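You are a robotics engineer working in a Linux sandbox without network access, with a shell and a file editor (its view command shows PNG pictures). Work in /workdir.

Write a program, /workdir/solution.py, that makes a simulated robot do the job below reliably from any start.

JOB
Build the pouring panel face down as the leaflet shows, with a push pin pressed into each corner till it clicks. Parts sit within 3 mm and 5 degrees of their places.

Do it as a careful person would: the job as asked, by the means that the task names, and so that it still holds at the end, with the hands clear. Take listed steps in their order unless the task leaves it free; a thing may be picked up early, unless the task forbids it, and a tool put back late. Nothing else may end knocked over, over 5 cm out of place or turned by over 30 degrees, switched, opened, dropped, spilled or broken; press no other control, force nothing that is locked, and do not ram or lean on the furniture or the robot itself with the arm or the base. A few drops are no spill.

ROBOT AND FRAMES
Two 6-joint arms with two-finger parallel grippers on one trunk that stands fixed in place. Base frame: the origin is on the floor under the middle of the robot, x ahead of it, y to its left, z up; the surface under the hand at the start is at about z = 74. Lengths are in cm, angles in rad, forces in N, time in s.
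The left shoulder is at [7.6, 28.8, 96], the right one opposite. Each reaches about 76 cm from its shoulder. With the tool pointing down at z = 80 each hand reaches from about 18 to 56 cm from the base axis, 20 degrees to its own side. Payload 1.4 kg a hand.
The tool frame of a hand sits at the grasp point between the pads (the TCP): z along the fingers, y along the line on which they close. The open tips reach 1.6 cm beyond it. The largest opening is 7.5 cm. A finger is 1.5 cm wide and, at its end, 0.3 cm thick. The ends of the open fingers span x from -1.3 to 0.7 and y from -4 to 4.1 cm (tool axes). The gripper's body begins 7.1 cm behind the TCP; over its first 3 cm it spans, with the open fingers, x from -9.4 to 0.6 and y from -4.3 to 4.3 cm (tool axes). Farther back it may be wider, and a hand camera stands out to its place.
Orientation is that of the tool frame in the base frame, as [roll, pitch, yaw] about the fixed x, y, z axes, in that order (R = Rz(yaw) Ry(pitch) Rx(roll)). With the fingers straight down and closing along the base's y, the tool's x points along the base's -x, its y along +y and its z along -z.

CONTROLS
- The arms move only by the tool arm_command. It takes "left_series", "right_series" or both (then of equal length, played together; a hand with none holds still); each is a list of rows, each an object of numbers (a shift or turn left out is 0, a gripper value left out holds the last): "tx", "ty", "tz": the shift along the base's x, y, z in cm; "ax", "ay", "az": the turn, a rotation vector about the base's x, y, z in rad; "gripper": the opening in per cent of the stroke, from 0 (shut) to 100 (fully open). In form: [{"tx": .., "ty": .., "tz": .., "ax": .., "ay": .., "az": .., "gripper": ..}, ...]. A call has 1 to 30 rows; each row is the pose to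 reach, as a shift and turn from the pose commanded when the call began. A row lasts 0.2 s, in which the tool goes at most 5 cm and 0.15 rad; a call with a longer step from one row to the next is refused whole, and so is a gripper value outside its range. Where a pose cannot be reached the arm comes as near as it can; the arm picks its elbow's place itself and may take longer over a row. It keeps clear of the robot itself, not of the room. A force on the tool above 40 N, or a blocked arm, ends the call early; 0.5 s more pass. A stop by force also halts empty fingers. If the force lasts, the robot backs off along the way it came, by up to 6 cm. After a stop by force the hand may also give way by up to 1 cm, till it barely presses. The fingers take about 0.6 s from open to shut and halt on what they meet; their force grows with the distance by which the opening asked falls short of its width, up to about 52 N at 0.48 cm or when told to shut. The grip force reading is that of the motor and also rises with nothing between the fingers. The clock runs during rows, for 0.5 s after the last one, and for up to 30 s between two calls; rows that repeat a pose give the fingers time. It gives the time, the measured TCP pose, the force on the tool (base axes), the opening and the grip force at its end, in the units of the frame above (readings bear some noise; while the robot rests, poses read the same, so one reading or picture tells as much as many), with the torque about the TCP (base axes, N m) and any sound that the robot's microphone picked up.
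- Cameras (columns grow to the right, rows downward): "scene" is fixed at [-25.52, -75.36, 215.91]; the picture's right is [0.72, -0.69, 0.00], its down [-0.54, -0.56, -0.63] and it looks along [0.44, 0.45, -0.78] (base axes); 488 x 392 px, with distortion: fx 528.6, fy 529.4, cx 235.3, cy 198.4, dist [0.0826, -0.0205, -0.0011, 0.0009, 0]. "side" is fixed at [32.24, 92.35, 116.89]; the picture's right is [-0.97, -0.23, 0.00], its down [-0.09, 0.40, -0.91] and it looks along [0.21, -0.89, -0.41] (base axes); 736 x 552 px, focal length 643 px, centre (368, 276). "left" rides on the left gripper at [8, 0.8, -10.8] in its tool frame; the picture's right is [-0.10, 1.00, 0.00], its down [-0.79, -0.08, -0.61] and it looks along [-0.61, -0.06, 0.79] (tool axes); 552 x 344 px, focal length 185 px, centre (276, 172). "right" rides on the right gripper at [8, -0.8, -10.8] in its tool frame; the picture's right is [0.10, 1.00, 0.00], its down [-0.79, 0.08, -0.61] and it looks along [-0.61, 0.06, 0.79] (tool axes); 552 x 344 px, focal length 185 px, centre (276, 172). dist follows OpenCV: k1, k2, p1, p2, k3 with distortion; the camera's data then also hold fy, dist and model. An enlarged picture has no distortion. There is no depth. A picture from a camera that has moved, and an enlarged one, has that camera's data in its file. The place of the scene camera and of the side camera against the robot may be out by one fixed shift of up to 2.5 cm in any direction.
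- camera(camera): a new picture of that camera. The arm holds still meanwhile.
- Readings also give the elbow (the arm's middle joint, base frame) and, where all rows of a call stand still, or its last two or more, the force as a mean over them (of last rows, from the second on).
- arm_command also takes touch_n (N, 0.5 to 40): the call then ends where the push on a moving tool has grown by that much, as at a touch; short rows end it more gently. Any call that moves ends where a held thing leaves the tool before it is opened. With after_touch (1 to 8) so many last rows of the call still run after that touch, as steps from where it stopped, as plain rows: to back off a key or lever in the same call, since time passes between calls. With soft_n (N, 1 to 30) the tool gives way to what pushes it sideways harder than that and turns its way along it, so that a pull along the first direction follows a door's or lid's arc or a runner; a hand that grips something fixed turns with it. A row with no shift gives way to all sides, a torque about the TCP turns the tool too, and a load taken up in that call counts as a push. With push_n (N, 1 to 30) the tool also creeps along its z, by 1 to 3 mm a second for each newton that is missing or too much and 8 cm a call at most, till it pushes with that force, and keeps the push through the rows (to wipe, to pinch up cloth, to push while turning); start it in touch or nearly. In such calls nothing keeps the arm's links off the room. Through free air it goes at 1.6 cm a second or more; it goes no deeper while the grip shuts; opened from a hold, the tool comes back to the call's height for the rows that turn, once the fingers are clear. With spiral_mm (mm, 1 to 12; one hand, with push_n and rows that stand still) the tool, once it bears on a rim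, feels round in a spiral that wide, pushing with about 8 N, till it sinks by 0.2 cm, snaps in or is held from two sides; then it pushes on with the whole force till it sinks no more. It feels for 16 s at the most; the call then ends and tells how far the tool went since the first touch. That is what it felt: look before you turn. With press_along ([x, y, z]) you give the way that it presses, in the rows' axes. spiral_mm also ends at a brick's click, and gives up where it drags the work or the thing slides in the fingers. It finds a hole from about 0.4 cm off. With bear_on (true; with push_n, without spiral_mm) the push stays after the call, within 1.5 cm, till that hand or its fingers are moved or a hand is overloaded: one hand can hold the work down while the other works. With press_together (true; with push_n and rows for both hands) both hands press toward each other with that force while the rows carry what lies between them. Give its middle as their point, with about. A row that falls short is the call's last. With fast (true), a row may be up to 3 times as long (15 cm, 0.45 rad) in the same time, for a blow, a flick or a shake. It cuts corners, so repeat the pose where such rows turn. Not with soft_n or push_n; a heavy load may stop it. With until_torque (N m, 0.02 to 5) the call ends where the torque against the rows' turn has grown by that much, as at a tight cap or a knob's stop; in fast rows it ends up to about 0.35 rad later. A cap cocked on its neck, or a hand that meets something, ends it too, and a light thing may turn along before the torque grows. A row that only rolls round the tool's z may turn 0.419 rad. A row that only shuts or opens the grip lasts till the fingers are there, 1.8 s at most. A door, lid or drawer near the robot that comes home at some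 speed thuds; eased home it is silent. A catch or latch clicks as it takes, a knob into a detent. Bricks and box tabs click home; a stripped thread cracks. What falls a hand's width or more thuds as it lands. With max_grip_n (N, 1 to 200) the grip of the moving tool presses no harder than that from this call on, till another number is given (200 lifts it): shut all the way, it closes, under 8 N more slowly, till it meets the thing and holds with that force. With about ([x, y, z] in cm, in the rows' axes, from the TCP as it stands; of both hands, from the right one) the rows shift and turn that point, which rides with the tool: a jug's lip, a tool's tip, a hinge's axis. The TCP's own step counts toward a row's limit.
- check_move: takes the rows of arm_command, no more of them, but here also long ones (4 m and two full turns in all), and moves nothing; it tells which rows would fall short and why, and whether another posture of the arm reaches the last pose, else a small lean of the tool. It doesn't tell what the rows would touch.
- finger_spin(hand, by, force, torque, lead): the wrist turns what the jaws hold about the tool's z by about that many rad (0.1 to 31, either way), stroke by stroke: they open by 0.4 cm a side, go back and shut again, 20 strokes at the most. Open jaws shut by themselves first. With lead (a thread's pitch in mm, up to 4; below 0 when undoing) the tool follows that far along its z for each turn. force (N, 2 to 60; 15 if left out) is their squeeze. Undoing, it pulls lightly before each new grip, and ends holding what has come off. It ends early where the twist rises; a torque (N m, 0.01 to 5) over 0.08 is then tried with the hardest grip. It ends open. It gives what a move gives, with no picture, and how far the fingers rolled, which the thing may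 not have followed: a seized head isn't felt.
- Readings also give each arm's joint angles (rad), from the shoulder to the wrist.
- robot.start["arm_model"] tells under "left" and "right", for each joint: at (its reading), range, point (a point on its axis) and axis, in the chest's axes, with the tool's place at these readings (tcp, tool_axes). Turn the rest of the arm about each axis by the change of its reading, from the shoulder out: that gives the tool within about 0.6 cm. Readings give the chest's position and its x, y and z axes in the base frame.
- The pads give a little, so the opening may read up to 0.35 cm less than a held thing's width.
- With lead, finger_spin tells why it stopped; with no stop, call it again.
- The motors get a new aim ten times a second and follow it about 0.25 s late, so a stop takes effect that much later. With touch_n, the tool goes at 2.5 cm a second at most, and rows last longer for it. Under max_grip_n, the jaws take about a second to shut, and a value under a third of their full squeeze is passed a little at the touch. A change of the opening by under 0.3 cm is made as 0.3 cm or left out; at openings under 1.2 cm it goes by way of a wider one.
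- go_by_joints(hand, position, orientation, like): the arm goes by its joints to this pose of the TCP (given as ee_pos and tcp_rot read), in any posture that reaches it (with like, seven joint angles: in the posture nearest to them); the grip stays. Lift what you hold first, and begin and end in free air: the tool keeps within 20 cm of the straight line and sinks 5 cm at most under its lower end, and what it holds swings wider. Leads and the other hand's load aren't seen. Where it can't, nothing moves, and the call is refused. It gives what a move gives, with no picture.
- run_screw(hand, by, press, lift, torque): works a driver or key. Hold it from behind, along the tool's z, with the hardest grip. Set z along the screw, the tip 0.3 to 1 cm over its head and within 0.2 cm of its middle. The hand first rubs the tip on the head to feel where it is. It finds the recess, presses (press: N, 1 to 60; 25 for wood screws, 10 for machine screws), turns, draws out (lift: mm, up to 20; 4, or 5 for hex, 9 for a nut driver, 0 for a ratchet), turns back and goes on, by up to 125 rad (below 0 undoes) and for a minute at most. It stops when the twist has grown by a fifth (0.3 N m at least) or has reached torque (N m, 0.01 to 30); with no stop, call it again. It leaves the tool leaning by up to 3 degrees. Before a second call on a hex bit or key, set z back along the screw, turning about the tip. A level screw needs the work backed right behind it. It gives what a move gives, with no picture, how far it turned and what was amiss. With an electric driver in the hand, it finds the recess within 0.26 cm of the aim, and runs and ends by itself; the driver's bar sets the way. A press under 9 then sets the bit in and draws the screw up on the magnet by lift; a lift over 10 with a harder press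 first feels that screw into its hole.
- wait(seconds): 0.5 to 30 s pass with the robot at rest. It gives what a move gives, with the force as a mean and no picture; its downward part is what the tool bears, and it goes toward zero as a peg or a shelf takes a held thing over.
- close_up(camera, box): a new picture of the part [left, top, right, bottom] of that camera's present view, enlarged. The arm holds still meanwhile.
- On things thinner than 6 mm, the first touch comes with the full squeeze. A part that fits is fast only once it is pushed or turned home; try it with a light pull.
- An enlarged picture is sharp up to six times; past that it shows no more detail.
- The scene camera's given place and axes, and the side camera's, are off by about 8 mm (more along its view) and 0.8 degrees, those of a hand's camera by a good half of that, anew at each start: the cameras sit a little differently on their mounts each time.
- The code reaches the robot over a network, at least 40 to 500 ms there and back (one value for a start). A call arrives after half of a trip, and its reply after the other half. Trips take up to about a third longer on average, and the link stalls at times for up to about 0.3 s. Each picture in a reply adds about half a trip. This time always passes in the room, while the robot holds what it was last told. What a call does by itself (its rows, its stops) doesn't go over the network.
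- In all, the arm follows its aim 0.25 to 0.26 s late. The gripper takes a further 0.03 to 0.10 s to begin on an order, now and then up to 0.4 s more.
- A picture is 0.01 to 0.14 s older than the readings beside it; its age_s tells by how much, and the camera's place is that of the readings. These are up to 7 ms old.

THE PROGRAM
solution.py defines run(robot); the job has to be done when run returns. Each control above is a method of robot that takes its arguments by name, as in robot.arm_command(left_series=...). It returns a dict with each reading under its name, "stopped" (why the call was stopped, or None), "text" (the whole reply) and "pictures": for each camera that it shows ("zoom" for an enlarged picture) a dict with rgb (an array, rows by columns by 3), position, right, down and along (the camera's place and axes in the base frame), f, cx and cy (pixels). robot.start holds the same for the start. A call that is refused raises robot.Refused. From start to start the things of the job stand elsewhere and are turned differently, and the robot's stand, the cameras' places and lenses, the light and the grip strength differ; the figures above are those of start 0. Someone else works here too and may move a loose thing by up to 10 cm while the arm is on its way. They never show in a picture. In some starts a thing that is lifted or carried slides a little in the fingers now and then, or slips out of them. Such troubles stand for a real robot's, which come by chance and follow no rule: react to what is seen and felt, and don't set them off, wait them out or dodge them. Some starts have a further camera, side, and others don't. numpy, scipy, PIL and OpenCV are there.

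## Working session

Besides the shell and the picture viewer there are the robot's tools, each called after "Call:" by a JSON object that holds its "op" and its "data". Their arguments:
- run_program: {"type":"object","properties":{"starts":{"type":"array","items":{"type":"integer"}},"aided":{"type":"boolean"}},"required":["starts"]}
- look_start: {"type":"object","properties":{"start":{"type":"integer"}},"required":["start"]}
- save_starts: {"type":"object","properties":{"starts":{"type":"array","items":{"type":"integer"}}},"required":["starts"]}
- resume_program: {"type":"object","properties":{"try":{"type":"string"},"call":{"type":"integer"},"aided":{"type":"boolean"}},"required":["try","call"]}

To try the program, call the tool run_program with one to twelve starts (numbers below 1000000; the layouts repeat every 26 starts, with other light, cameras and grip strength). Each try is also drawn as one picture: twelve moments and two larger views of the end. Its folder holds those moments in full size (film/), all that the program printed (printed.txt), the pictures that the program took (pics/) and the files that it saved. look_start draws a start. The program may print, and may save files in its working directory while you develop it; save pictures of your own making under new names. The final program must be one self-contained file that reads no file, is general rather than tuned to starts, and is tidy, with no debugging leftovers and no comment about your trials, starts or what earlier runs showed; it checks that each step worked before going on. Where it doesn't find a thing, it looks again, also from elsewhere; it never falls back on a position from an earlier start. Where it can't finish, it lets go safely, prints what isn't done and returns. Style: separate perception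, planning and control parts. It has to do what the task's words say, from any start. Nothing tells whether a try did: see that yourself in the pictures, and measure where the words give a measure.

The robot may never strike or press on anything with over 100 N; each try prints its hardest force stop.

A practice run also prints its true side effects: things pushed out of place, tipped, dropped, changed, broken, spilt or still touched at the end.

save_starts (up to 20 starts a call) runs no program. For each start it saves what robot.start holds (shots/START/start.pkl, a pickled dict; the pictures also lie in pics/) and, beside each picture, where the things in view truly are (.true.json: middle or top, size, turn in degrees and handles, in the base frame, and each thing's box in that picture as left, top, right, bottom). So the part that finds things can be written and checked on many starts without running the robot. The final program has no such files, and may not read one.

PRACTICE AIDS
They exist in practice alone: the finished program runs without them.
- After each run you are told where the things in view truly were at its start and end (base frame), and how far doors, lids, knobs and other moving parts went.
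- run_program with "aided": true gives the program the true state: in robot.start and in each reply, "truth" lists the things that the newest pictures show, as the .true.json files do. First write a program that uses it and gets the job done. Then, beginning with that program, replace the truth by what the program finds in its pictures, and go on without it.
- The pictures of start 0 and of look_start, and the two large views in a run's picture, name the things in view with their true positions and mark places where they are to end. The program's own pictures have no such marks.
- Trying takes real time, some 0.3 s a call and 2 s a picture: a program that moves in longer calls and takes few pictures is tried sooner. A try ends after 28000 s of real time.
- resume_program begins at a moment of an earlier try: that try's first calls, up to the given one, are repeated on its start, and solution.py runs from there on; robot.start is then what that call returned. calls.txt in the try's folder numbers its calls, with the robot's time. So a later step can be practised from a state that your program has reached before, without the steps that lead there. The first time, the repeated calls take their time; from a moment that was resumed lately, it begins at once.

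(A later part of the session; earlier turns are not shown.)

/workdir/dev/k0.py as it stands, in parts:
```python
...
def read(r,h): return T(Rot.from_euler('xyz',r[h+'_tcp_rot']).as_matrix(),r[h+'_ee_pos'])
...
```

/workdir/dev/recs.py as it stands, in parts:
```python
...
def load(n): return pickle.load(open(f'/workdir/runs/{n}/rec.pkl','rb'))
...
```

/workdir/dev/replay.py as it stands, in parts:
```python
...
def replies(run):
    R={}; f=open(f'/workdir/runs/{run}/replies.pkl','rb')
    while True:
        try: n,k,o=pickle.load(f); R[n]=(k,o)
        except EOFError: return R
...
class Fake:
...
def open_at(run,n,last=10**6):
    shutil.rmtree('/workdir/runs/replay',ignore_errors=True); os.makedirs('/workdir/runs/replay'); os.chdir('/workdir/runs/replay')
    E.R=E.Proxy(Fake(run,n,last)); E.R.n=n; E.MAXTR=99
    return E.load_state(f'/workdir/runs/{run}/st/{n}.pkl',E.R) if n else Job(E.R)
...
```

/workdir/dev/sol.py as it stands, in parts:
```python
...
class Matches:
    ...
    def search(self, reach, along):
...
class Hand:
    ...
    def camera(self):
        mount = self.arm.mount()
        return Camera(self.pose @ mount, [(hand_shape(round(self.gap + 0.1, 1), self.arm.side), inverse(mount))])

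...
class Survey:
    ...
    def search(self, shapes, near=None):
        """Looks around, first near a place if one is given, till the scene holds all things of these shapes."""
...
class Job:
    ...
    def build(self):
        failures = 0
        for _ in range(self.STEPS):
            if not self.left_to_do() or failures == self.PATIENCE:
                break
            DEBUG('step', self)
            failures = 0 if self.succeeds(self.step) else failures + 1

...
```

View /workdir/tmp/p.png

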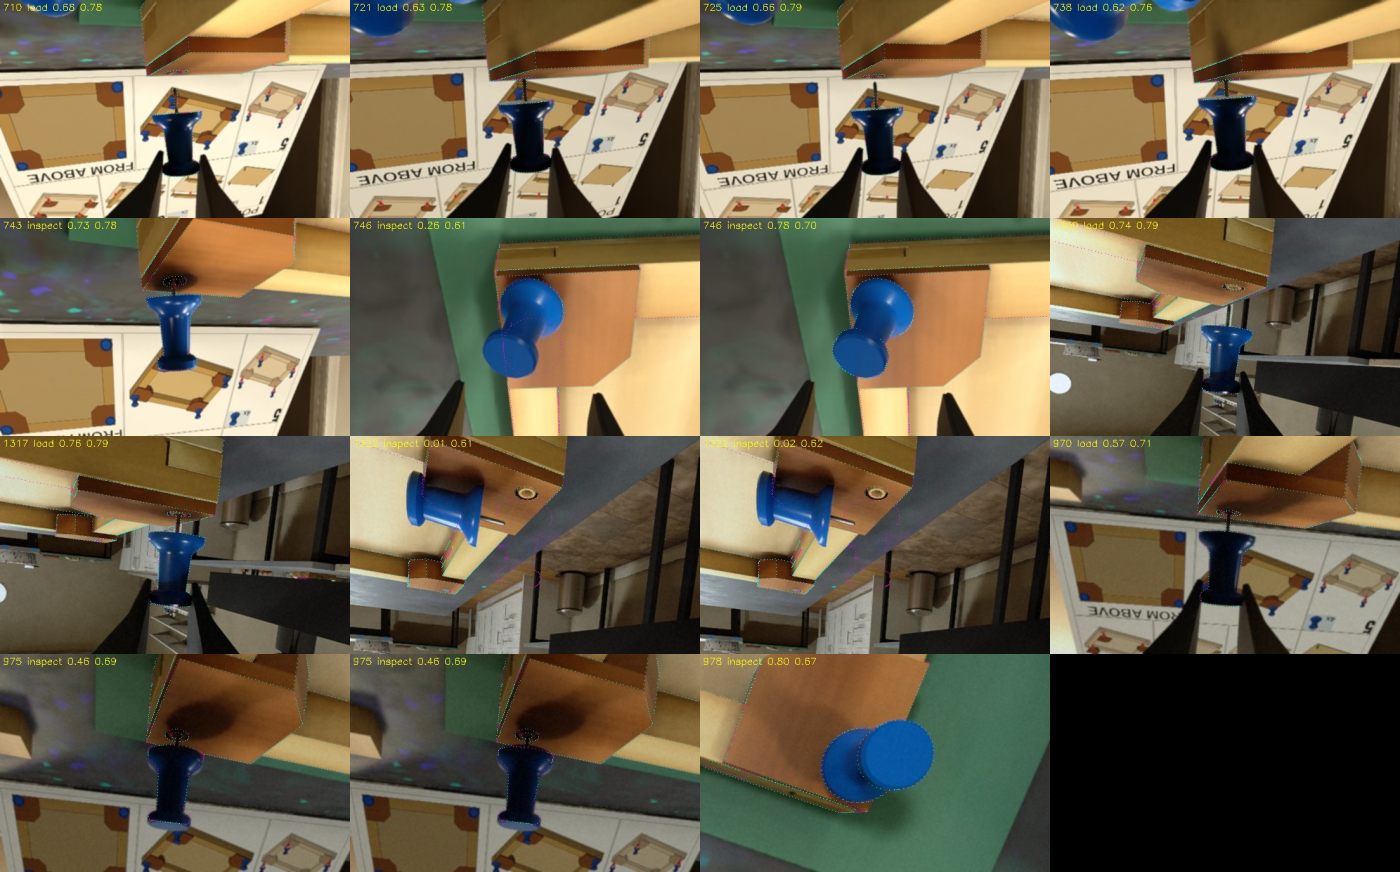

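View /workdir/tmp/q.png

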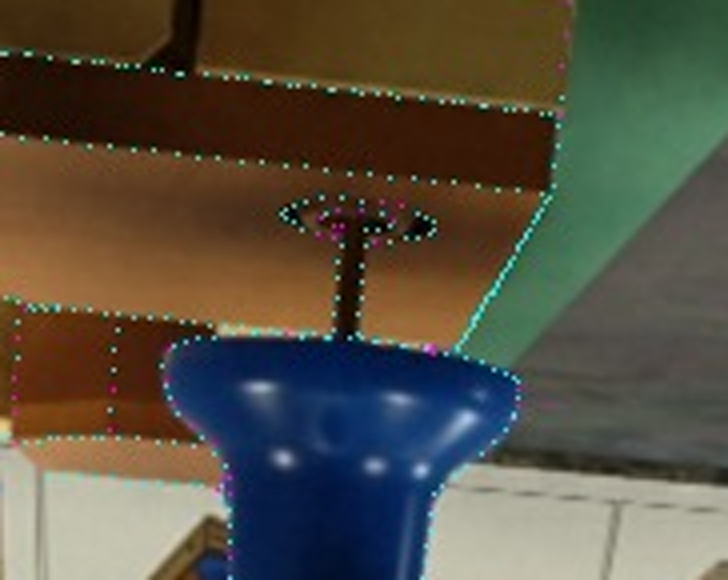

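```bash
cd /workdir && sed -n 1,75p dev/exp_job.py | cut -c1-220; python3 - <<'E'
import pickle
R=pickle.load(open('/workdir/runs/046_start144/replies.pkl','rb'))
print(type(R),len(R))
for i in range(1222,1232):
    r=R[i] if not isinstance(R,dict) else R.get(i)
    print(i,str(r)[:420])
E
```

```text
"""the job with logs, pictures and checkpoints"""
from xp import *
import traceback,zlib,io,os
SHAPES={s.name:s for s in (PANEL,MAT_SHAPE,LONG_BAR,SHORT_BAR,BLOCK,PIN,RACK,LEAFLET,STAND)}
GR=[g for s in PARTS for g in GRASPS[s]]
class Proxy:
    def __init__(s,r): s.r=r; s.start=r.start; s.n=0; s.Refused=r.Refused; s.clock=0
    def __getattr__(s,k):
        def f(**a):
            s.n+=1; out=getattr(s.r,k)(**a); s.clock=out.get('clock',s.clock)
            pickle.dump((s.n,k,{**out,'pictures':{n:{**p,'rgb':None} for n,p in out.get('pictures',{}).items()}}),open('replies.pkl','ab'))
            if out.get('heard') or out.get('stopped'): log(f"   ! {out.get('heard')} | {out.get('stopped')}")
            return out
        return f
class P(pickle.Pickler):
    def persistent_id(s,o):
        if isinstance(o,Proxy): return 'robot'
        if o is R.Refused: return 'refused'
        if isinstance(o,Shape) and SHAPES.get(o.name) is o: return o.name
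def load_state(path,robot=None):
    class U(pickle.Unpickler):
        def persistent_load(s,k): return robot if k=='robot' else (robot.Refused if robot else OSError) if k=='refused' else SHAPES[k] if isinstance(k,str) else GR[min(k,len(GR)-1)]
    job=U(io.BytesIO(zlib.decompress(open(path,'rb').read()))).load(); job.refused=robot.Refused if robot else OSError; return job
R=None; N=[0]; TR=[]
def log(t):
    open('log.txt','a').write(f'{R.n:4d} {t}\n'.replace('\n ',' '))
    if t.startswith('TROUBLE'): TR.append(f'{R.n}:{t[8:40]}')
def pic(view,fitted,things,label):
    os.makedirs('v',exist_ok=True); show(view,fitted,things,f'{R.n} {label}'); N[0]+=1; cv2.imwrite(f'v/{R.n:04d}_{N[0]:03d}.jpg',IMS.pop(),[1,92])
def dbg(tag,*a):
    if tag=='log': log(a[0])
    elif tag=='view': pic(*a)
    elif tag=='audit':
        sc,fit=a; open('audit.txt','a').write(''.join(f'{R.n} {t.shape.name[:3]} {len(fit.views)} {fit.support(t)[0]:.2f} {fit.trust@(fit.owner==fit.fitted.index(t)):.0f} {norm(t.middle-fit.views[0].camera.pose[:3,3]):.0
    elif tag=='sight': pic(*a[:3],f'sight {a[3]:.2f}')
    elif tag=='match': pic(a[0],a[1],list(a[2])+list(a[1]),' '.join(f'{n[:2]}{s:.2f}' for n,s in a[3]))
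    elif tag=='stage':
        hand,st,what=a; IMS.clear(); side(R,st.part.middle+st.shift/2,13,'scene',f'{R.n} {what}'); os.makedirs('v',exist_ok=True); cv2.imwrite(f'v/{R.n:04d}_s.jpg',IMS.pop())
        ends=carry(hand.load.pose,mating_points(hand.load.shape)); goal=carry(shifted(st.start,st.shift*(what!='touch')),mating_points(hand.load.shape)); log(f'  {what} miss {(ends-goal).round(1).tolist()}')
    elif tag=='step':
        os.makedirs('st',exist_ok=True); b=io.BytesIO(); P(b).dump(a[0]); open(f'st/{R.n}.pkl','wb').write(zlib.compress(b.getvalue(),1))
        if len(TR)>=MAXTR: raise KeyboardInterrupt
sol.DEBUG=dbg; sol.print=lambda *a:None; MAXTR=int(open('/workdir/dev/maxtr.txt').read())
def run(robot):
    global R
    R=Proxy(robot); t0=time.time(); job=None
    try:
        if robot.start['clock']>0:
            path=open('/workdir/dev/resume.txt').read().strip(); job=load_state(path,R); R.n=int(os.path.basename(path)[:-4])
        else: pickle.dump(robot.start,open('start.pkl','wb')); job=Job(R)
        job.build(); job.succeeds(job.leave)
    except KeyboardInterrupt: pass
    except Exception: log(traceback.format_exc()); print(traceback.format_exc()[-300:])
    print('LEFT',job and job.left_to_do(),'real',round(time.time()-t0),'troubles',TR)
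<class 'tuple'> 3Traceback (most recent call last):
  File "<stdin>", line 5, in <module>
IndexError: tuple index out of range
```

```bash
cd /workdir && python3 - <<'E'
import pickle,numpy as np
f=open('/workdir/runs/046_start144/replies.pkl','rb')
while True:
    try: n,k,o=pickle.load(f)
    except EOFError: break
    if 1217<=n<=1231: print(n,k,o['clock'],o['right_ee_pos'],o['right_tcp_rot'],o['right_force'],o['right_finger_gap'],o.get('heard'))
E
cat > solution.py <<'E'
def show(tag, r):
    for t in r.get('truth', []):
        if t['name'] in ('blue push pin','corner block','birch panel') and t['centre'][0] < 47.5 and t['centre'][1] > 5:
            print(tag, {k: v for k, v in t.items() if k not in ('box',)})

def run(robot):
    show('cam', robot.camera(camera='right'))
    for k in range(4):
        r = robot.arm_command(right_series=[{'gripper': 29 + 5 * k}] * 3)
        print(r['right_finger_gap'], r['right_ee_pos'], r.get('heard'))
        show('open', robot.camera(camera='right'))
E
```

```text
1217 arm_command 1747.3 [36.47, 17.61, 81.85] [-3.094, 0.988, -3.072] [1.7, 3.3, -1.5] 1.84 None
1218 arm_command 1748.3 [36.49, 17.59, 81.86] [-3.094, 0.988, -3.073] [0.2, 3.9, -1.1] 1.84 None
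1219 arm_command 1749.4 [36.47, 17.48, 81.82] [-3.094, 0.988, -3.073] [1.3, 4.0, -1.7] 1.84 None
1220 arm_command 1750.2 [36.41, 17.45, 81.74] [-3.091, 0.988, -3.07] [-1.2, -2.2, -0.1] 1.84 None
1221 arm_command 1751.0 [36.4, 17.39, 81.7] [-3.088, 0.984, -3.067] [-0.1, 3.6, 0.0] 1.84 None
1222 arm_command 1751.9 [36.38, 17.4, 81.67] [-3.088, 0.984, -3.067] [-0.3, 0.4, -0.9] 1.84 None
1223 arm_command 1752.7 [36.39, 17.44, 81.66] [-3.091, 0.986, -3.069] [-0.4, -0.6, 0.6] 1.84 None
1224 arm_command 1753.6 [36.35, 17.41, 81.63] [-3.088, 0.984, -3.065] [-2.3, -5.1, -0.1] 1.84 None
1225 arm_command 1754.6 [36.43, 17.51, 81.55] [-3.1, 0.992, -3.079] [-1.0, -3.8, 0.6] 1.84 None
1226 arm_command 1755.6 [36.44, 17.51, 81.51] [-3.102, 0.991, -3.079] [-0.9, -0.7, 3.3] 1.84 NoneTraceback (most recent call last):
  File "<stdin>", line 6, in <module>
KeyError: 'clock'
```

Call:
{"op": "resume_program", "data": {"try": "046_start144", "call": 1227, "aided": true}}

```text
start 144: the program ran to its end; ended at 1762 s after 9 calls; force stops 0; side effects: none; picture: runs/047_start144/film.png
truly, at the start (base frame, cm): long bar middle [50.1, 27.7, 75.0], turned -1.0 degrees; short bar middle [44.7, -13.5, 75.0], turned -2.0 degrees; long bar middle [50.7, 34.5, 75.0], turned 7.0 degrees; short bar middle [42.6, -18.8, 75.0], turned -5.0 degrees; corner block middle [33.8, 44.5, 74.9], turned -125.0 degrees; corner block middle [48.2, 48.3, 74.9], turned -136.0 degrees; corner block middle [41.3, -29.2, 74.9], turned -93.0 degrees; corner block middle [77.2, -13.9, 74.9], turned 55.0 degrees; blue push pin middle [73.2, -26.2, 75.2], turned -5.0 degrees; blue push pin middle [54.3, -41.6, 75.2], turned -110.0 degrees; blue push pin middle [52.1, -25.9, 75.2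], turned -36.0 degrees; blue push pin middle [65.2, -10.5, 75.2], turned -131.0 degrees; birch panel middle [47.0, 7.0, 75.9], turned -90.0 degrees
truly, at the end (base frame, cm): long bar middle [54.8, 7.0, 75.9], turned -89.0 degrees; short bar middle [45.4, 18.3, 75.9], turned 1.0 degrees; long bar middle [36.8, 6.5, 75.9], turned 91.0 degrees; short bar middle [46.1, -4.8, 75.9], turned 1.0 degrees; corner block middle [38.7, -3.3, 76.4], turned -179.0 degrees; corner block middle [38.1, 16.5, 76.4], turned 92.0 degrees; corner block middle [53.4, -2.9, 76.4], turned -89.0 degrees; corner block middle [52.8, 16.8, 76.4], turned 1.0 degrees; blue push pin middle [55.0, -4.5, 78.4], turned 95.0 degrees; blue push pin middle [36.5, 18.0, 79.4], turned 167.0 degrees; blue push pin middle [37.1, -5.0, 78.4], turned -89.0 degrees; blue push pin middle [54.4, 18.5, 78.4], turned -160.0 degrees; birch panel middle [45.8, 6.8, 75.9], turned -89.0 degrees; panel leaflet middle [81.5, 18.1, 87.3], turned -86.0 degrees
cam {'name': 'corner block', 'centre': [38.1, 16.5, 76.4], 'size': [5.6, 5.6, 1.9], 'yaw': 92.0, 'tilt': 0, 'foot_top_z': [75.5, 77.4]}
cam {'name': 'blue push pin', 'centre': [36.5, 18.0, 79.4], 'size': [2.6, 2.6, 4.3], 'yaw': 167.0, 'tilt': 0, 'foot_top_z': [77.2, 81.5]}
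cam {'name': 'birch panel', 'centre': [45.8, 6.8, 75.9], 'size': [25.4, 20.3, 3.1], 'yaw': -89.0, 'tilt': 0, 'foot_top_z': [74.3, 77.4]}
2.15 [36.46, 17.5, 81.5] None
open {'name': 'corner block', 'centre': [38.1, 16.5, 76.4], 'size': [5.6, 5.6, 1.9], 'yaw': 92.0, 'tilt': 0, 'foot_top_z': [75.5, 77.4]}
open {'name': 'blue push pin', 'centre': [36.5, 18.0, 79.4], 'size': [2.6, 2.6, 4.3], 'yaw': 167.0, 'tilt': 0, 'foot_top_z': [77.2, 81.5]}
open {'name': 'birch panel', 'centre': [45.8, 6.8, 75.9], 'size': [25.4, 20.3, 3.1], 'yaw': -89.0, 'tilt': 0, 'foot_top_z': [74.3, 77.4]}
2.53 [36.47, 17.48, 81.49] None
open {'name': 'corner block', 'centre': [38.1, 16.5, 76.4], 'size': [5.6, 5.6, 1.9], 'yaw': 92.0, 'tilt': 0, 'foot_top_z': [75.5, 77.4]}
open {'name': 'blue push pin', 'centre': [36.5, 18.0, 79.4], 'size': [2.6, 2.6, 4.3], 'yaw': 167.0, 'tilt': 0, 'foot_top_z': [77.2, 81.5]}
open {'name': 'birch panel', 'centre': [45.8, 6.8, 75.9], 'size': [25.4, 20.3, 3.1], 'yaw': -89.0, 'tilt': 0, 'foot_top_z': [74.3, 77.4]}
2.94 [36.42, 17.4, 81.16] None
open {'name': 'corner block', 'centre': [38.1, 16.5, 76.4], 'size': [5.6, 5.6, 1.9], 'yaw': 92.0, 'tilt': 0, 'foot_top_z': [75.5, 77.4]}
open {'name': 'blue push pin', 'centre': [36.5, 18.0, 79.4], 'size': [2.6, 2.6, 4.3], 'yaw': 167.0, 'tilt': 0, 'foot_top_z': [77.2, 81.5]}
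open {'name': 'birch panel', 'centre': [45.8, 6.8, 75.9], 'size': [25.4, 20.3, 3.1], 'yaw': -89.0, 'tilt': 0, 'foot_top_z': [74.3, 77.4]}
3.34 [36.43, 17.4, 81.14] None
open {'name': 'corner block', 'centre': [38.1, 16.5, 76.4], 'size': [5.6, 5.6, 1.9], 'yaw': 92.0, 'tilt': 0, 'foot_top_z': [75.5, 77.4]}
open {'name': 'blue push pin', 'centre': [36.5, 18.0, 79.4], 'size': [2.6, 2.6, 4.3], 'yaw': 167.0, 'tilt': 0, 'foot_top_z': [77.2, 81.5]}
open {'name': 'birch panel', 'centre': [45.8, 6.8, 75.9], 'size': [25.4, 20.3, 3.1], 'yaw': -89.0, 'tilt': 0, 'foot_top_z': [74.3, 77.4]}
```

```bash
cd /workdir && cat > tmp/rd.py <<'E'
import pickle,sys
run,a,b,h=sys.argv[1],int(sys.argv[2]),int(sys.argv[3]),sys.argv[4]
f=open(f'/workdir/runs/{run}/replies.pkl','rb')
while True:
    try: n,k,o=pickle.load(f)
    except EOFError: break
    if a<=n<=b and 'clock' in o: print(n,o['clock'],o[h+'_ee_pos'],o[h+'_tcp_rot'],o[h+'_force'],o[h+'_finger_gap'],o[h+'_finger_force'],o.get('heard') or '')
E
python3 tmp/rd.py 046_start144 1225 1232 right; echo; python3 tmp/rd.py 044_start123 1314 1322 right; echo;  python3 tmp/rd.py 046_start137 735 742 right; grep -n "def backed" -A4 src/a_base.py; grep -n "HOVER" src/*.py | head -3
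```

```text
1225 1754.6 [36.43, 17.51, 81.55] [-3.1, 0.992, -3.079] [-1.0, -3.8, 0.6] 1.84 57.3 
1226 1755.6 [36.44, 17.51, 81.51] [-3.102, 0.991, -3.079] [-0.9, -0.7, 3.3] 1.84 58.2 
1228 1757.6 [36.45, 17.56, 81.64] [-3.103, 0.991, -3.08] [-0.1, -1.5, 0.1] 1.84 57.9 
1229 1759.3 [36.45, 17.55, 81.64] [-3.103, 0.991, -3.08] [-1.5, 0.1, 0.4] 3.54 0.0 
1230 1761.3 [36.31, 17.32, 85.96] [-3.067, 0.983, -3.049] [0.3, -0.3, -2.4] 3.54 0.0 thud, thud

1314 2251.5 [40.66, 3.94, 81.38] [3.007, 1.033, -1.326] [-1.0, -1.2, 1.4] 1.89 53.2 
1315 2252.6 [40.68, 3.93, 81.33] [3.004, 1.032, -1.33] [-7.1, -2.0, 1.5] 1.89 52.9 
1316 2254.1 [40.59, 4.0, 81.26] [3.009, 1.045, -1.325] [2.8, -1.3, 2.1] 1.89 52.8 
1318 2256.9 [40.66, 4.02, 81.44] [2.997, 1.046, -1.337] [0.1, -0.6, 0.6] 1.89 53.2 
1319 2258.9 [40.81, 4.09, 81.75] [2.998, 1.047, -1.331] [-3.7, -1.4, 0.7] 3.46 0.0 
1320 2261.4 [40.69, 4.03, 86.6] [2.96, 1.04, -1.363] [-0.9, 0.2, -2.0] 3.46 0.0 

735 978.0 [44.45, 0.02, 82.16] [2.461, 1.078, 2.864] [-1.7, -0.1, -0.6] 1.91 54.7 
736 979.1 [44.45, 0.02, 82.15] [2.461, 1.076, 2.863] [-2.0, -0.6, 1.9] 1.91 55.1 
737 980.1 [44.47, 0.07, 82.11] [2.444, 1.084, 2.848] [-0.3, -0.4, 2.1] 1.91 55.1 
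739 982.1 [44.44, 0.12, 82.14] [2.441, 1.084, 2.848] [-0.7, 0.0, 1.5] 1.91 55.3 
740 983.8 [44.44, 0.12, 82.14] [2.441, 1.084, 2.848] [0.8, -0.3, -0.1] 3.51 0.0 
741 986.1 [44.81, -0.86, 86.88] [2.45, 1.077, 2.854] [1.0, 1.4, -1.9] 3.51 0.2 
src/f_plan.py:98:HOVER = 5.5
src/f_plan.py:279:        cost = np.maximum(*(strain(arm, arm.motors_for(backed(tools, by), rough=True)) for by in (0, HOVER)))
src/f_plan.py:474:        above = [raised(along[-1], 2.5), backed(raised(along[-1], 1.0), HOVER), raised(along[0], HOVER)]
```

```bash
cd /workdir && cat > tmp/rel.py <<'E'
import pickle,sys,glob,re,numpy as np
out={}
for d in sorted(sum((glob.glob(f'runs/{p}_start*') for p in sys.argv[1:]),[])):
    R={}
    try: f=open(d+'/replies.pkl','rb')
    except OSError: continue
    while True:
        try: n,k,o=pickle.load(f)
        except EOFError: break
        if 'clock' in o: R[n]=o
    cur=None; L=open(d+'/log.txt').read().split('\n')
    for i,l in enumerate(L):
        m=re.search(r'mount (long bar|short bar|corner block|push pin) (\w+)',l)
        if m: cur=m.groups()
        if cur and ' seen ' in l and i+1<len(L) and any('inspect' in x for x in L[i+1:i+3]) and not any(' down ' in x or 'entry' in x for x in L[i+1:i+2]):
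            n=int(l.split()[0]); h=cur[1]
            b=max(k for k in R if k<n); a=sorted(k for k in R if k>n)
            op=next(k for k in a if R[k][h+'_finger_gap']>R[b][h+'_finger_gap']+0.3)
            pre=max(k for k in R if k<op)
            P=lambda k:np.array(R[k][h+'_ee_pos'])
            bad=any('TROUBLE' in x for x in L[i+1:i+8])
            out.setdefault(cur[0],[]).append((*(P(pre)-P(b)),*(P(op)-P(pre)),R[b][h+'_force'][2],bad))
            if bad: print(d[5:],n,cur,(P(pre)-P(b)).round(2),(P(op)-P(pre)).round(2))
for k,v in out.items():
    v=np.array(v); q=lambda x:np.percentile(x,[0,10,50,90,100]).round(2)
    print(k,len(v),'relax dz',q(v[:,2]),'dxy',q(np.hypot(v[:,0],v[:,1])),'\n     open dz',q(v[:,5]),'dxy',q(np.hypot(v[:,3],v[:,4])),'fz',q(v[:,6]))
E
python3 tmp/rel.py 041 042 043 044 046
```

```text
041_start31 144 ('long bar', 'left') [ 0.   -0.01  0.04] [-0.01 -0.01  0.  ]
041_start40 400 ('long bar', 'left') [0.   0.   0.01] [-0.02 -0.01  0.  ]
041_start41 127 ('long bar', 'left') [-0.04  0.01  0.05] [0.   0.03 0.  ]
042_start53 158 ('long bar', 'left') [-0.07  0.02 -0.2 ] [ 0.03 -0.04  0.19]
042_start57 130 ('long bar', 'left') [0.   0.01 0.03] [0.01 0.01 0.  ]
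042_start60 160 ('long bar', 'left') [-0.01  0.01  0.07] [ 0.   -0.01 -0.01]
042_start68 1379 ('corner block', 'left') [ 0.03 -0.03  0.12] [-0.01  0.    0.  ]
042_start70 1011 ('corner block', 'left') [0.07 0.06 0.15] [-0.02 -0.03  0.01]
042_start70 1389 ('push pin', 'right') [-0.1   0.15  0.07] [ 0.14  0.05 -0.04]
042_start73 244 ('long bar', 'left') [0.02 0.04 0.07] [-0.02 -0.03 -0.01]
043_start85 670 ('push pin', 'right') [0.05 0.02 0.07] [-0.02  0.03  0.01]
043_start86 180 ('long bar', 'left') [0.04 0.04 0.07] [-0.15  0.1  -0.07]
043_start87 584 ('short bar', 'left') [0.05 0.   0.09] [0.   0.01 0.  ]
043_start91 686 ('corner block', 'right') [ 0.02 -0.05  0.13] [-0.02  0.03  0.01]
043_start98 562 ('corner block', 'left') [0.09 0.1  0.12] [-0.01 -0.02  0.  ]
044_start100 970 ('push pin', 'right') [-0.07  0.2   0.04] [ 0.02 -0.09  0.  ]
044_start107 132 ('long bar', 'left') [0.11 0.1  0.03] [0.14 0.03 0.19]
044_start109 520 ('corner block', 'left') [-0.07  0.06  0.11] [ 0.02 -0.02  0.01]
044_start115 814 ('push pin', 'right') [0.02 0.03 0.09] [-0.01  0.01  0.  ]
044_start119 563 ('corner block', 'right') [0.07 0.01 0.13] [0.03 0.02 0.  ]
044_start123 515 ('short bar', 'left') [0.08 0.1  0.07] [-0.02 -0.03 -0.01]
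044_start123 1317 ('push pin', 'right') [0.07 0.02 0.18] [0.15 0.07 0.31]Traceback (most recent call last):
  File "/workdir/tmp/rel.py", line 18, in <module>
    op=next(k for k in a if R[k][h+'_finger_gap']>R[b][h+'_finger_gap']+0.3)
StopIteration
```

```bash
cd /workdir && sed -i 's/op=next(k for k in a if R\[k\]\[h+._finger_gap.\]>R\[b\]\[h+._finger_gap.\]+0.3)/op=next((k for k in a[:3] if R[k][h+"_finger_gap"]>R[b][h+"_finger_gap"]+0.3),None)\n            if op is None: continue/; s/            if bad: print.*//' tmp/rel.py && python3 tmp/rel.py 041 042 043 044 046; sed -n 1,162p src/e_kinematics.py
```

```text
long bar 115 relax dz [-0.2   0.01  0.03  0.07  0.26] dxy [0.   0.01 0.04 0.08 0.23] 
     open dz [-0.2  -0.01  0.    0.01  0.19] dxy [0.   0.   0.02 0.05 0.23] fz [-0.6   1.14  2.5   4.68 10.3 ]
short bar 114 relax dz [-0.03  0.01  0.03  0.07  0.23] dxy [0.   0.02 0.04 0.09 0.17] 
     open dz [-0.15 -0.01  0.    0.02  0.13] dxy [0.   0.01 0.02 0.05 0.16] fz [ 1.1   1.73  3.3   5.3  19.3 ]
corner block 222 relax dz [-0.24  0.04  0.09  0.16  0.58] dxy [0.01 0.03 0.06 0.12 0.27] 
     open dz [-0.37 -0.05  0.    0.03  0.32] dxy [0.   0.01 0.03 0.1  0.31] fz [ 0.6   2.9   5.1   8.39 17.3 ]
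push pin 210 relax dz [-1.57  0.03  0.07  0.12  0.3 ] dxy [0.   0.02 0.05 0.12 8.38] 
     open dz [-0.22 -0.04  0.    0.01  0.62] dxy [0.   0.01 0.02 0.07 9.2 ] fz [-2.2  2.7  4.3  5.6  6.6]


# =============================================================== kinematics

SHOULDER_OUT, UPPER_ARM, FOREARM, FOREARM_OFFSET, WRIST = 2.0, 26.4, 24.5, 6.0, 7.4
WRIST_TO_TCP = np.array([4.4, 0.0, 16.63])
STIFFNESS = np.array([80, 80, 75, 10, 10, 10])     # of the motors, in N m / rad
LINK_MASSES = ((1, (0, 0, 13), 1.2), (2, (-5, 0, 12), 1.0), (3, (0, 0, 5), 0.45), (4, (0, 0, 3), 0.35),
               (5, (0, 0, 8), 0.7))

# What the motors' readings leave out, each with its usual size and its spread.
ZERO, BASE, SAG, PLAY, MOUNT = slice(0, 6), slice(6, 12), slice(12, 16), 16, slice(17, 23)
ERROR_MEAN = np.r_[np.zeros(10), -DEG, 0, np.array([0.05, 0.05, 0.55, 1.1, 0.15]) * DEG, np.zeros(6)]
ERROR_SPREAD = np.r_[np.array([0.5, 0.6, 0.6, 3, 3, 3]) * DEG, 1.2, 0.8, 0.5, np.array([0.3, 0.6, 0.6]) * DEG,
                     np.array([0.03, 0.07, 0.12, 0.35, 0.03]) * DEG, 0.4, 0.4, 0.5, np.full(3, 0.4 * DEG)]


def read_pose(reply, name):
    return make_pose(Rotation.from_euler('xyz', reply[name + '_tcp_rot']).as_matrix(), reply[name + '_ee_pos'])


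def tool_pose(at, yaw=0.0, lean=0.0):
    """Fingers down and the camera behind them, facing yaw; lean swings the fingers that way."""
    return make_pose(rot_z(yaw) @ rot_y(-lean) @ np.diag([-1.0, 1.0, -1.0]), at)


class Arm:
    """One arm: as its motors see it (frames, solve), and as it truly stands (links, tool, motors_for)."""

    def __init__(self, name, start):
        model = start['arm_model'][name]
        self.name = name
        self.side = -1 if name == 'left' else 1
        self.low, self.high = np.delete(model['range'], 2, axis=0).T
        self.root = np.array(start['chest position']) + [*model['point'][0][:2], model['point'][1][2]]
        self.errors = ERROR_MEAN.copy()
        self.nominal_mount = inverse(read_pose(start, name)) @ picture_pose(start['pictures'][name])

    def frames(self, angles):
        q = np.moveaxis(angles, -1, 0)
        steps = (make_pose(rot_z(self.side * q[0]), self.root),
                 make_pose(rot_y(q[1]), (SHOULDER_OUT, 0, 0)),
                 make_pose(rot_y(q[2]), (0, 0, UPPER_ARM)),
                 make_pose(rot_y(q[3]), (-FOREARM_OFFSET, 0, FOREARM)),
                 make_pose(rot_x(self.side * (q[4] - np.pi / 2)), (0, 0, WRIST)),
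                 make_pose(rot_z(self.side * q[5])),
                 make_pose(at=WRIST_TO_TCP))
        return list(itertools.accumulate(steps, np.matmul))

    def solve(self, pose, least_bend=0.26):
        """The joint angles for a tool pose, elbow up; where it is too far off, the elbow still keeps that bend."""
        wrist = pose[..., :3, 3] - pose[..., :3, :3] @ WRIST_TO_TCP - self.root
        heading = np.arctan2(wrist[..., 1], wrist[..., 0])
        local = rot_z(-heading) @ pose[..., :3, :3]
        pitch = np.arctan2(local[..., 0, 2], local[..., 2, 2]) % (2 * np.pi)
        swing = -np.arcsin(np.clip(local[..., 1, 2], -1, 1))
        roll = yaw_of(rot_x(-swing) @ rot_y(-pitch) @ local)
        out = norm(wrist[..., :2]) - SHOULDER_OUT - WRIST * np.sin(pitch)
        up = wrist[..., 2] - WRIST * np.cos(pitch)
        forearm = np.hypot(FOREARM, FOREARM_OFFSET)
        cosine = (out ** 2 + up ** 2 - UPPER_ARM ** 2 - forearm ** 2) / (2 * UPPER_ARM * forearm)
        cosine = np.clip(cosine, -1, np.cos(least_bend))
        bend = np.arccos(cosine)
        shoulder = np.arctan2(out, up) - np.arctan2(forearm * np.sin(bend), UPPER_ARM + forearm * cosine)
        elbow = bend + np.arctan2(FOREARM_OFFSET, FOREARM)
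        return np.stack([self.side * heading, shoulder, elbow, pitch - shoulder - elbow,
                         np.pi / 2 + self.side * swing, self.side * roll], -1)

    def bounded(self, q):
        """The nearest joint angles that keep off the stops."""
        return np.clip(q, self.low + 0.03, self.high - 0.03)

    def slack(self, q, errors):
        """How far the links stand from the motors' angles."""
        frames = self.frames(q)
        slack = errors[ZERO] + np.zeros_like(q)
        for joint, give in zip((1, 2, 3, 4), errors[SAG]):
            axis = frames[4][..., :3, 0] * self.side if joint == 4 else frames[0][..., :3, 1]
            lever = sum(mass * (carry(frames[link], at) - frames[joint][..., :3, 3])
                        for link, at, mass in LINK_MASSES if link >= joint)
            slack[..., joint] += give * 0.098 * (lever[..., 0] * axis[..., 1] - lever[..., 1] * axis[..., 0])
        return slack

    def base_error(self, errors):
        return nudged(make_pose(at=self.root), errors[BASE]) @ make_pose(at=-self.root)

    def links(self, q, play=0.0, errors=None):
        """The true frames; play, from -1 to 1, tells on which side the first joint's gear bears."""
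        errors = self.errors if errors is None else errors
        angles = q + self.slack(q, errors)
        angles[..., 0] -= play * errors[PLAY]
        base = self.base_error(errors)
        return [base @ frame for frame in self.frames(angles)]

    def tool(self, q, play=0.0):
        return self.links(q, play)[-1]

    def mount(self, errors=None):
        """The camera's pose in the tool frame."""
        return nudged(self.nominal_mount, (self.errors if errors is None else errors)[MOUNT])

    def motors_for(self, pose, rough=False):
        angles = self.solve(inverse(self.base_error(self.errors)) @ pose)
        q = angles - self.errors[ZERO]
        return q if rough else angles - self.slack(q, self.errors)

    def slope(self, q, point):
        """How a point of the tool moves with each joint."""
        return (carry(self.frames(q + 1e-4 * np.eye(6))[-1], point) - carry(self.frames(q)[-1], point)) / 1e-4

    def lag_for(self, q, force, point):
        """How far the motors must aim beyond q for a point of the tool to push with that force."""
        return self.slope(q, point) @ force / 100 * (1 / STIFFNESS + np.r_[0, self.errors[SAG], 0])

    def steepest(self, pose, points):
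        """The turn of one joint alone that takes the points 1 cm lower most steeply, and the way that they go."""
        slopes = np.array([self.slope(self.motors_for(pose), point) for point in points])
        mean = slopes.mean(0)
        joint = np.argmax(np.abs(mean[:, 2]) / (norm(mean) + norm(np.ptp(slopes, axis=0)) + 3))
        return -np.eye(6)[joint] / mean[joint, 2], -mean[joint] / mean[joint, 2]


class Calibration:
    """Learns an arm's errors from how its camera saw the panel; with anchored, the panel's place is known."""

    SIGHTING_DOUBT = spread(0.06, 0.002)

    def __init__(self, arm, panel, anchored):
        self.arm, self.panel = arm, panel
        self.mean = np.r_[ERROR_MEAN, panel.pose[:2, 3], yaw_of(panel.pose)]
        self.spread = np.r_[ERROR_SPREAD, np.array([6, 6, 0.2]) * (1e-4 if anchored else 1)]
        self.state = np.zeros(len(self.mean))
        self.covariance = np.eye(len(self.mean))
        self.sightings = []

    def unpack(self, state):
        *errors, x, y, yaw = self.mean + self.spread * state
        return np.array(errors), flat_pose(x, y, PANEL_Z, yaw)

    def predict(self, state, q, play):
        errors, panel = self.unpack(state)
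        return inverse(panel) @ self.arm.links(q, play, errors)[-1] @ self.arm.mount(errors)

    def doubt(self, q):
        """The covariance of the camera's pose against the panel at these joint angles."""
        trials = np.array([self.predict(self.state + step, q, 0.0) for step in 1e-3 * np.eye(len(self.state))])
        slope = step_between(self.panel.pose @ self.predict(self.state, q, 0.0), self.panel.pose @ trials) / 1e-3
        return np.einsum('a...i,ab,b...j->...ij', slope, self.covariance, slope, optimize=True)

    def add(self, q, play, camera, doubt):
        weight = np.linalg.cholesky(np.linalg.inv(doubt + self.SIGHTING_DOUBT))
        self.sightings.append((q, play, inverse(self.panel.pose) @ camera, weight))
        qs, plays, seen, weights = map(np.array, zip(*self.sightings))

        def misses(state):
            steps = step_between(self.panel.pose @ self.predict(state, qs, plays), self.panel.pose @ seen)
            scaled = (steps[:, None] @ weights)[:, 0]
            return np.r_[(scaled / (1 + (scaled ** 2).sum(1, keepdims=True) / 100) ** 0.25).ravel(), state]

        best = least_squares(misses, self.state, method='lm', xtol=1e-3, ftol=1e-3)
        self.state, self.covariance = best.x, np.linalg.inv(best.jac.T @ best.jac)
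        self.arm.errors, self.panel.pose = self.unpack(self.state)
```

```bash
cd /workdir && cat dev/replay.py
```

```text
"""replay.py run checkpoint last_call : re-runs the job offline on recorded replies (output in runs/replay)"""
import sys,os,shutil; sys.path.insert(0,'/workdir/dev')
import exp_job as E
from xp import *
def replies(run):
    R={}; f=open(f'/workdir/runs/{run}/replies.pkl','rb')
    while True:
        try: n,k,o=pickle.load(f); R[n]=(k,o)
        except EOFError: return R
@functools.lru_cache(None)
def files(run):
    import glob
    F=sorted((f for f in glob.glob(f'/workdir/runs/{run}/pics/*.png') if not os.path.basename(f).startswith('000')),key=lambda f:int(os.path.basename(f).split('_')[0]))
    L=[n for n,(k,o) in replies(run).items() if o['pictures']]; return dict(zip(L[::-1],F[::-1]))
def rgb(run,n,name): return cv2.imread(files(run)[n])[...,::-1].copy()
class Fake:
    Refused=OSError
    def __init__(s,run,n,last):
        s.run,s.n,s.last,s.R=run,n,last,replies(run); p=f'/workdir/runs/{run}/start.pkl'; s.start=pickle.load(open(p,'rb')) if os.path.exists(p) else None
    def __getattr__(s,k):
        def f(**a):
            s.n+=1
            if s.n>s.last or s.n not in s.R or s.R[s.n][0]!=k: print('replay ends at',s.n,k); raise KeyboardInterrupt
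            o=s.R[s.n][1]; return {**o,'pictures':{n:{**p,'rgb':rgb(s.run,s.n,n)} for n,p in o['pictures'].items()}}
        return f
def open_at(run,n,last=10**6):
    shutil.rmtree('/workdir/runs/replay',ignore_errors=True); os.makedirs('/workdir/runs/replay'); os.chdir('/workdir/runs/replay')
    E.R=E.Proxy(Fake(run,n,last)); E.R.n=n; E.MAXTR=99
    return E.load_state(f'/workdir/runs/{run}/st/{n}.pkl',E.R) if n else Job(E.R)
if __name__=='__main__':
    n=int(sys.argv[2]); job=open_at(sys.argv[1],n,int(sys.argv[3]))
    try:
        job.build()
    except KeyboardInterrupt: pass
    print(open('log.txt').read())
```

```bash
cd /workdir && export OMP_NUM_THREADS=1 OPENBLAS_NUM_THREADS=1 && cat > tmp/rows.py <<'E'
import sys; sys.path.insert(0,'/workdir/dev')
import replay, json
run,n,a,b=sys.argv[1],*map(int,sys.argv[2:5])
orig=replay.Fake.__getattr__; CALLS={}
def ga(s,k):
    f=orig(s,k)
    def g(**kw):
        CALLS[s.n+1]=(k,kw); return f(**kw)
    return g
replay.Fake.__getattr__=ga
job=replay.open_at(run,n,b)
try: job.build()
except KeyboardInterrupt: pass
json.dump([CALLS[i] for i in range(a,b+1)],open('/workdir/tmp/rows.json','w'))
for i in range(a,b+1):
    k,kw=CALLS[i]
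    if k=='arm_command':
        rows=list(kw.values())[0]; print(i,len(rows),{k:round(v,3) for k,v in rows[-1].items()},rows[0].get('gripper'))
E
python3 tmp/rows.py 046_start144 1199 1219 1230; python3 tmp/rows.py 046_start144 1199 1228 1230 >/dev/null; cat > solution.py <<'E'
import json
def show(tag, r):
    for t in r.get('truth', []):
        if t['name'] in ('blue push pin',) and t['centre'][0] < 47.5 and t['centre'][1] > 5:
            print(tag, t['centre'], t['tilt'], t['foot_top_z'])

def run(robot):
    calls = json.load(open('/workdir/tmp/rows.json'))
    for k, kw in calls:
        r = getattr(robot, k)(**kw)
        print(r['right_finger_gap'], r['right_ee_pos'], r.get('heard'))
        show('after', r); show('cam', robot.camera(camera='right'))
E
```

```text
replay ends at 1231 close_up
1219 2 {'tx': 0.038, 'ty': -0.05, 'tz': 0.047, 'ax': 0.002, 'ay': -0.001, 'az': -0.002} None
1220 1 {'tx': -0.028, 'ty': -0.07, 'tz': -0.3, 'ax': -0.005, 'ay': 0.002, 'az': -0.0} None
1221 1 {'tx': -0.029, 'ty': -0.072, 'tz': -0.3, 'ax': -0.005, 'ay': 0.002, 'az': -0.0} None
1222 1 {'tx': -0.029, 'ty': -0.073, 'tz': -0.299, 'ax': -0.005, 'ay': 0.002, 'az': -0.0} None
1223 1 {'tx': -0.03, 'ty': -0.075, 'tz': -0.299, 'ax': -0.005, 'ay': 0.002, 'az': 0.0} None
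1224 1 {'tx': -0.031, 'ty': -0.077, 'tz': -0.298, 'ax': -0.005, 'ay': 0.002, 'az': 0.0} None
1225 2 {'tx': 0.079, 'ty': 0.002, 'tz': -0.293, 'ax': 0.003, 'ay': -0.003, 'az': -0.004} None
1226 2 {'tx': 0.012, 'ty': -0.033, 'tz': -0.355, 'ax': 0.001, 'ay': 0.001, 'az': -0.001} None
1228 3 {'tx': 0.005, 'ty': 0.253, 'tz': 1.034, 'ax': 0.011, 'ay': -0.008, 'az': 0.003} None
1229 4 {'tx': 0.0, 'ty': 0.0, 'tz': 0.0, 'ax': 0.0, 'ay': 0.0, 'az': 0.0} 46.666666666666664
1230 7 {'tx': -0.013, 'ty': 0.04, 'tz': 5.649, 'ax': 0.0, 'ay': 0.0, 'az': 0.001} None
```

Call:
{"op": "resume_program", "data": {"try": "046_start144", "call": 1227, "aided": true}}

```text
start 144: the program ran to its end; ended at 1761 s after 6 calls; force stops 0; side effects: none; picture: runs/048_start144/film.png
truly, at the start (base frame, cm): long bar middle [50.1, 27.7, 75.0], turned -1.0 degrees; short bar middle [44.7, -13.5, 75.0], turned -2.0 degrees; long bar middle [50.7, 34.5, 75.0], turned 7.0 degrees; short bar middle [42.6, -18.8, 75.0], turned -5.0 degrees; corner block middle [33.8, 44.5, 74.9], turned -125.0 degrees; corner block middle [48.2, 48.3, 74.9], turned -136.0 degrees; corner block middle [41.3, -29.2, 74.9], turned -93.0 degrees; corner block middle [77.2, -13.9, 74.9], turned 55.0 degrees; blue push pin middle [73.2, -26.2, 75.2], turned -5.0 degrees; blue push pin middle [54.3, -41.6, 75.2], turned -110.0 degrees; blue push pin middle [52.1, -25.9, 75.2], turned -36.0 degrees; blue push pin middle [65.2, -10.5, 75.2], turned -131.0 degrees; birch panel middle [47.0, 7.0, 75.9], turned -90.0 degrees
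truly, at the end (base frame, cm): long bar middle [54.8, 7.0, 75.9], turned -89.0 degrees; short bar middle [45.4, 18.3, 75.9], turned 1.0 degrees; long bar middle [36.8, 6.5, 75.9], turned 91.0 degrees; short bar middle [46.1, -4.8, 75.9], turned 1.0 degrees; corner block middle [38.7, -3.3, 76.4], turned -179.0 degrees; corner block middle [38.1, 16.5, 76.4], turned 92.0 degrees; corner block middle [53.4, -2.9, 76.4], turned -89.0 degrees; corner block middle [52.8, 16.8, 76.4], turned 1.0 degrees; blue push pin middle [55.0, -4.5, 78.4], turned 95.0 degrees; blue push pin middle [36.5, 18.0, 79.4], turned 167.0 degrees; blue push pin middle [37.1, -5.0, 78.4], turned -89.0 degrees; blue push pin middle [54.4, 18.5, 78.4], turned -160.0 degrees; birch panel middle [45.8, 6.8, 75.9], turned -89.0 degrees
1.84 [36.42, 17.52, 81.55] None
after [36.5, 18.0, 79.4] 0 [77.3, 81.6]
cam [36.5, 18.0, 79.4] 0 [77.3, 81.6]
3.54 [36.41, 17.53, 81.56] None
after [36.5, 18.0, 79.4] 0 [77.3, 81.6]
cam [36.5, 18.0, 79.4] 0 [77.3, 81.6]
3.54 [36.33, 17.35, 86.02] None
after [36.5, 18.0, 79.4] 0 [77.3, 81.6]
cam [36.5, 18.0, 79.4] 0 [77.3, 81.6]
```

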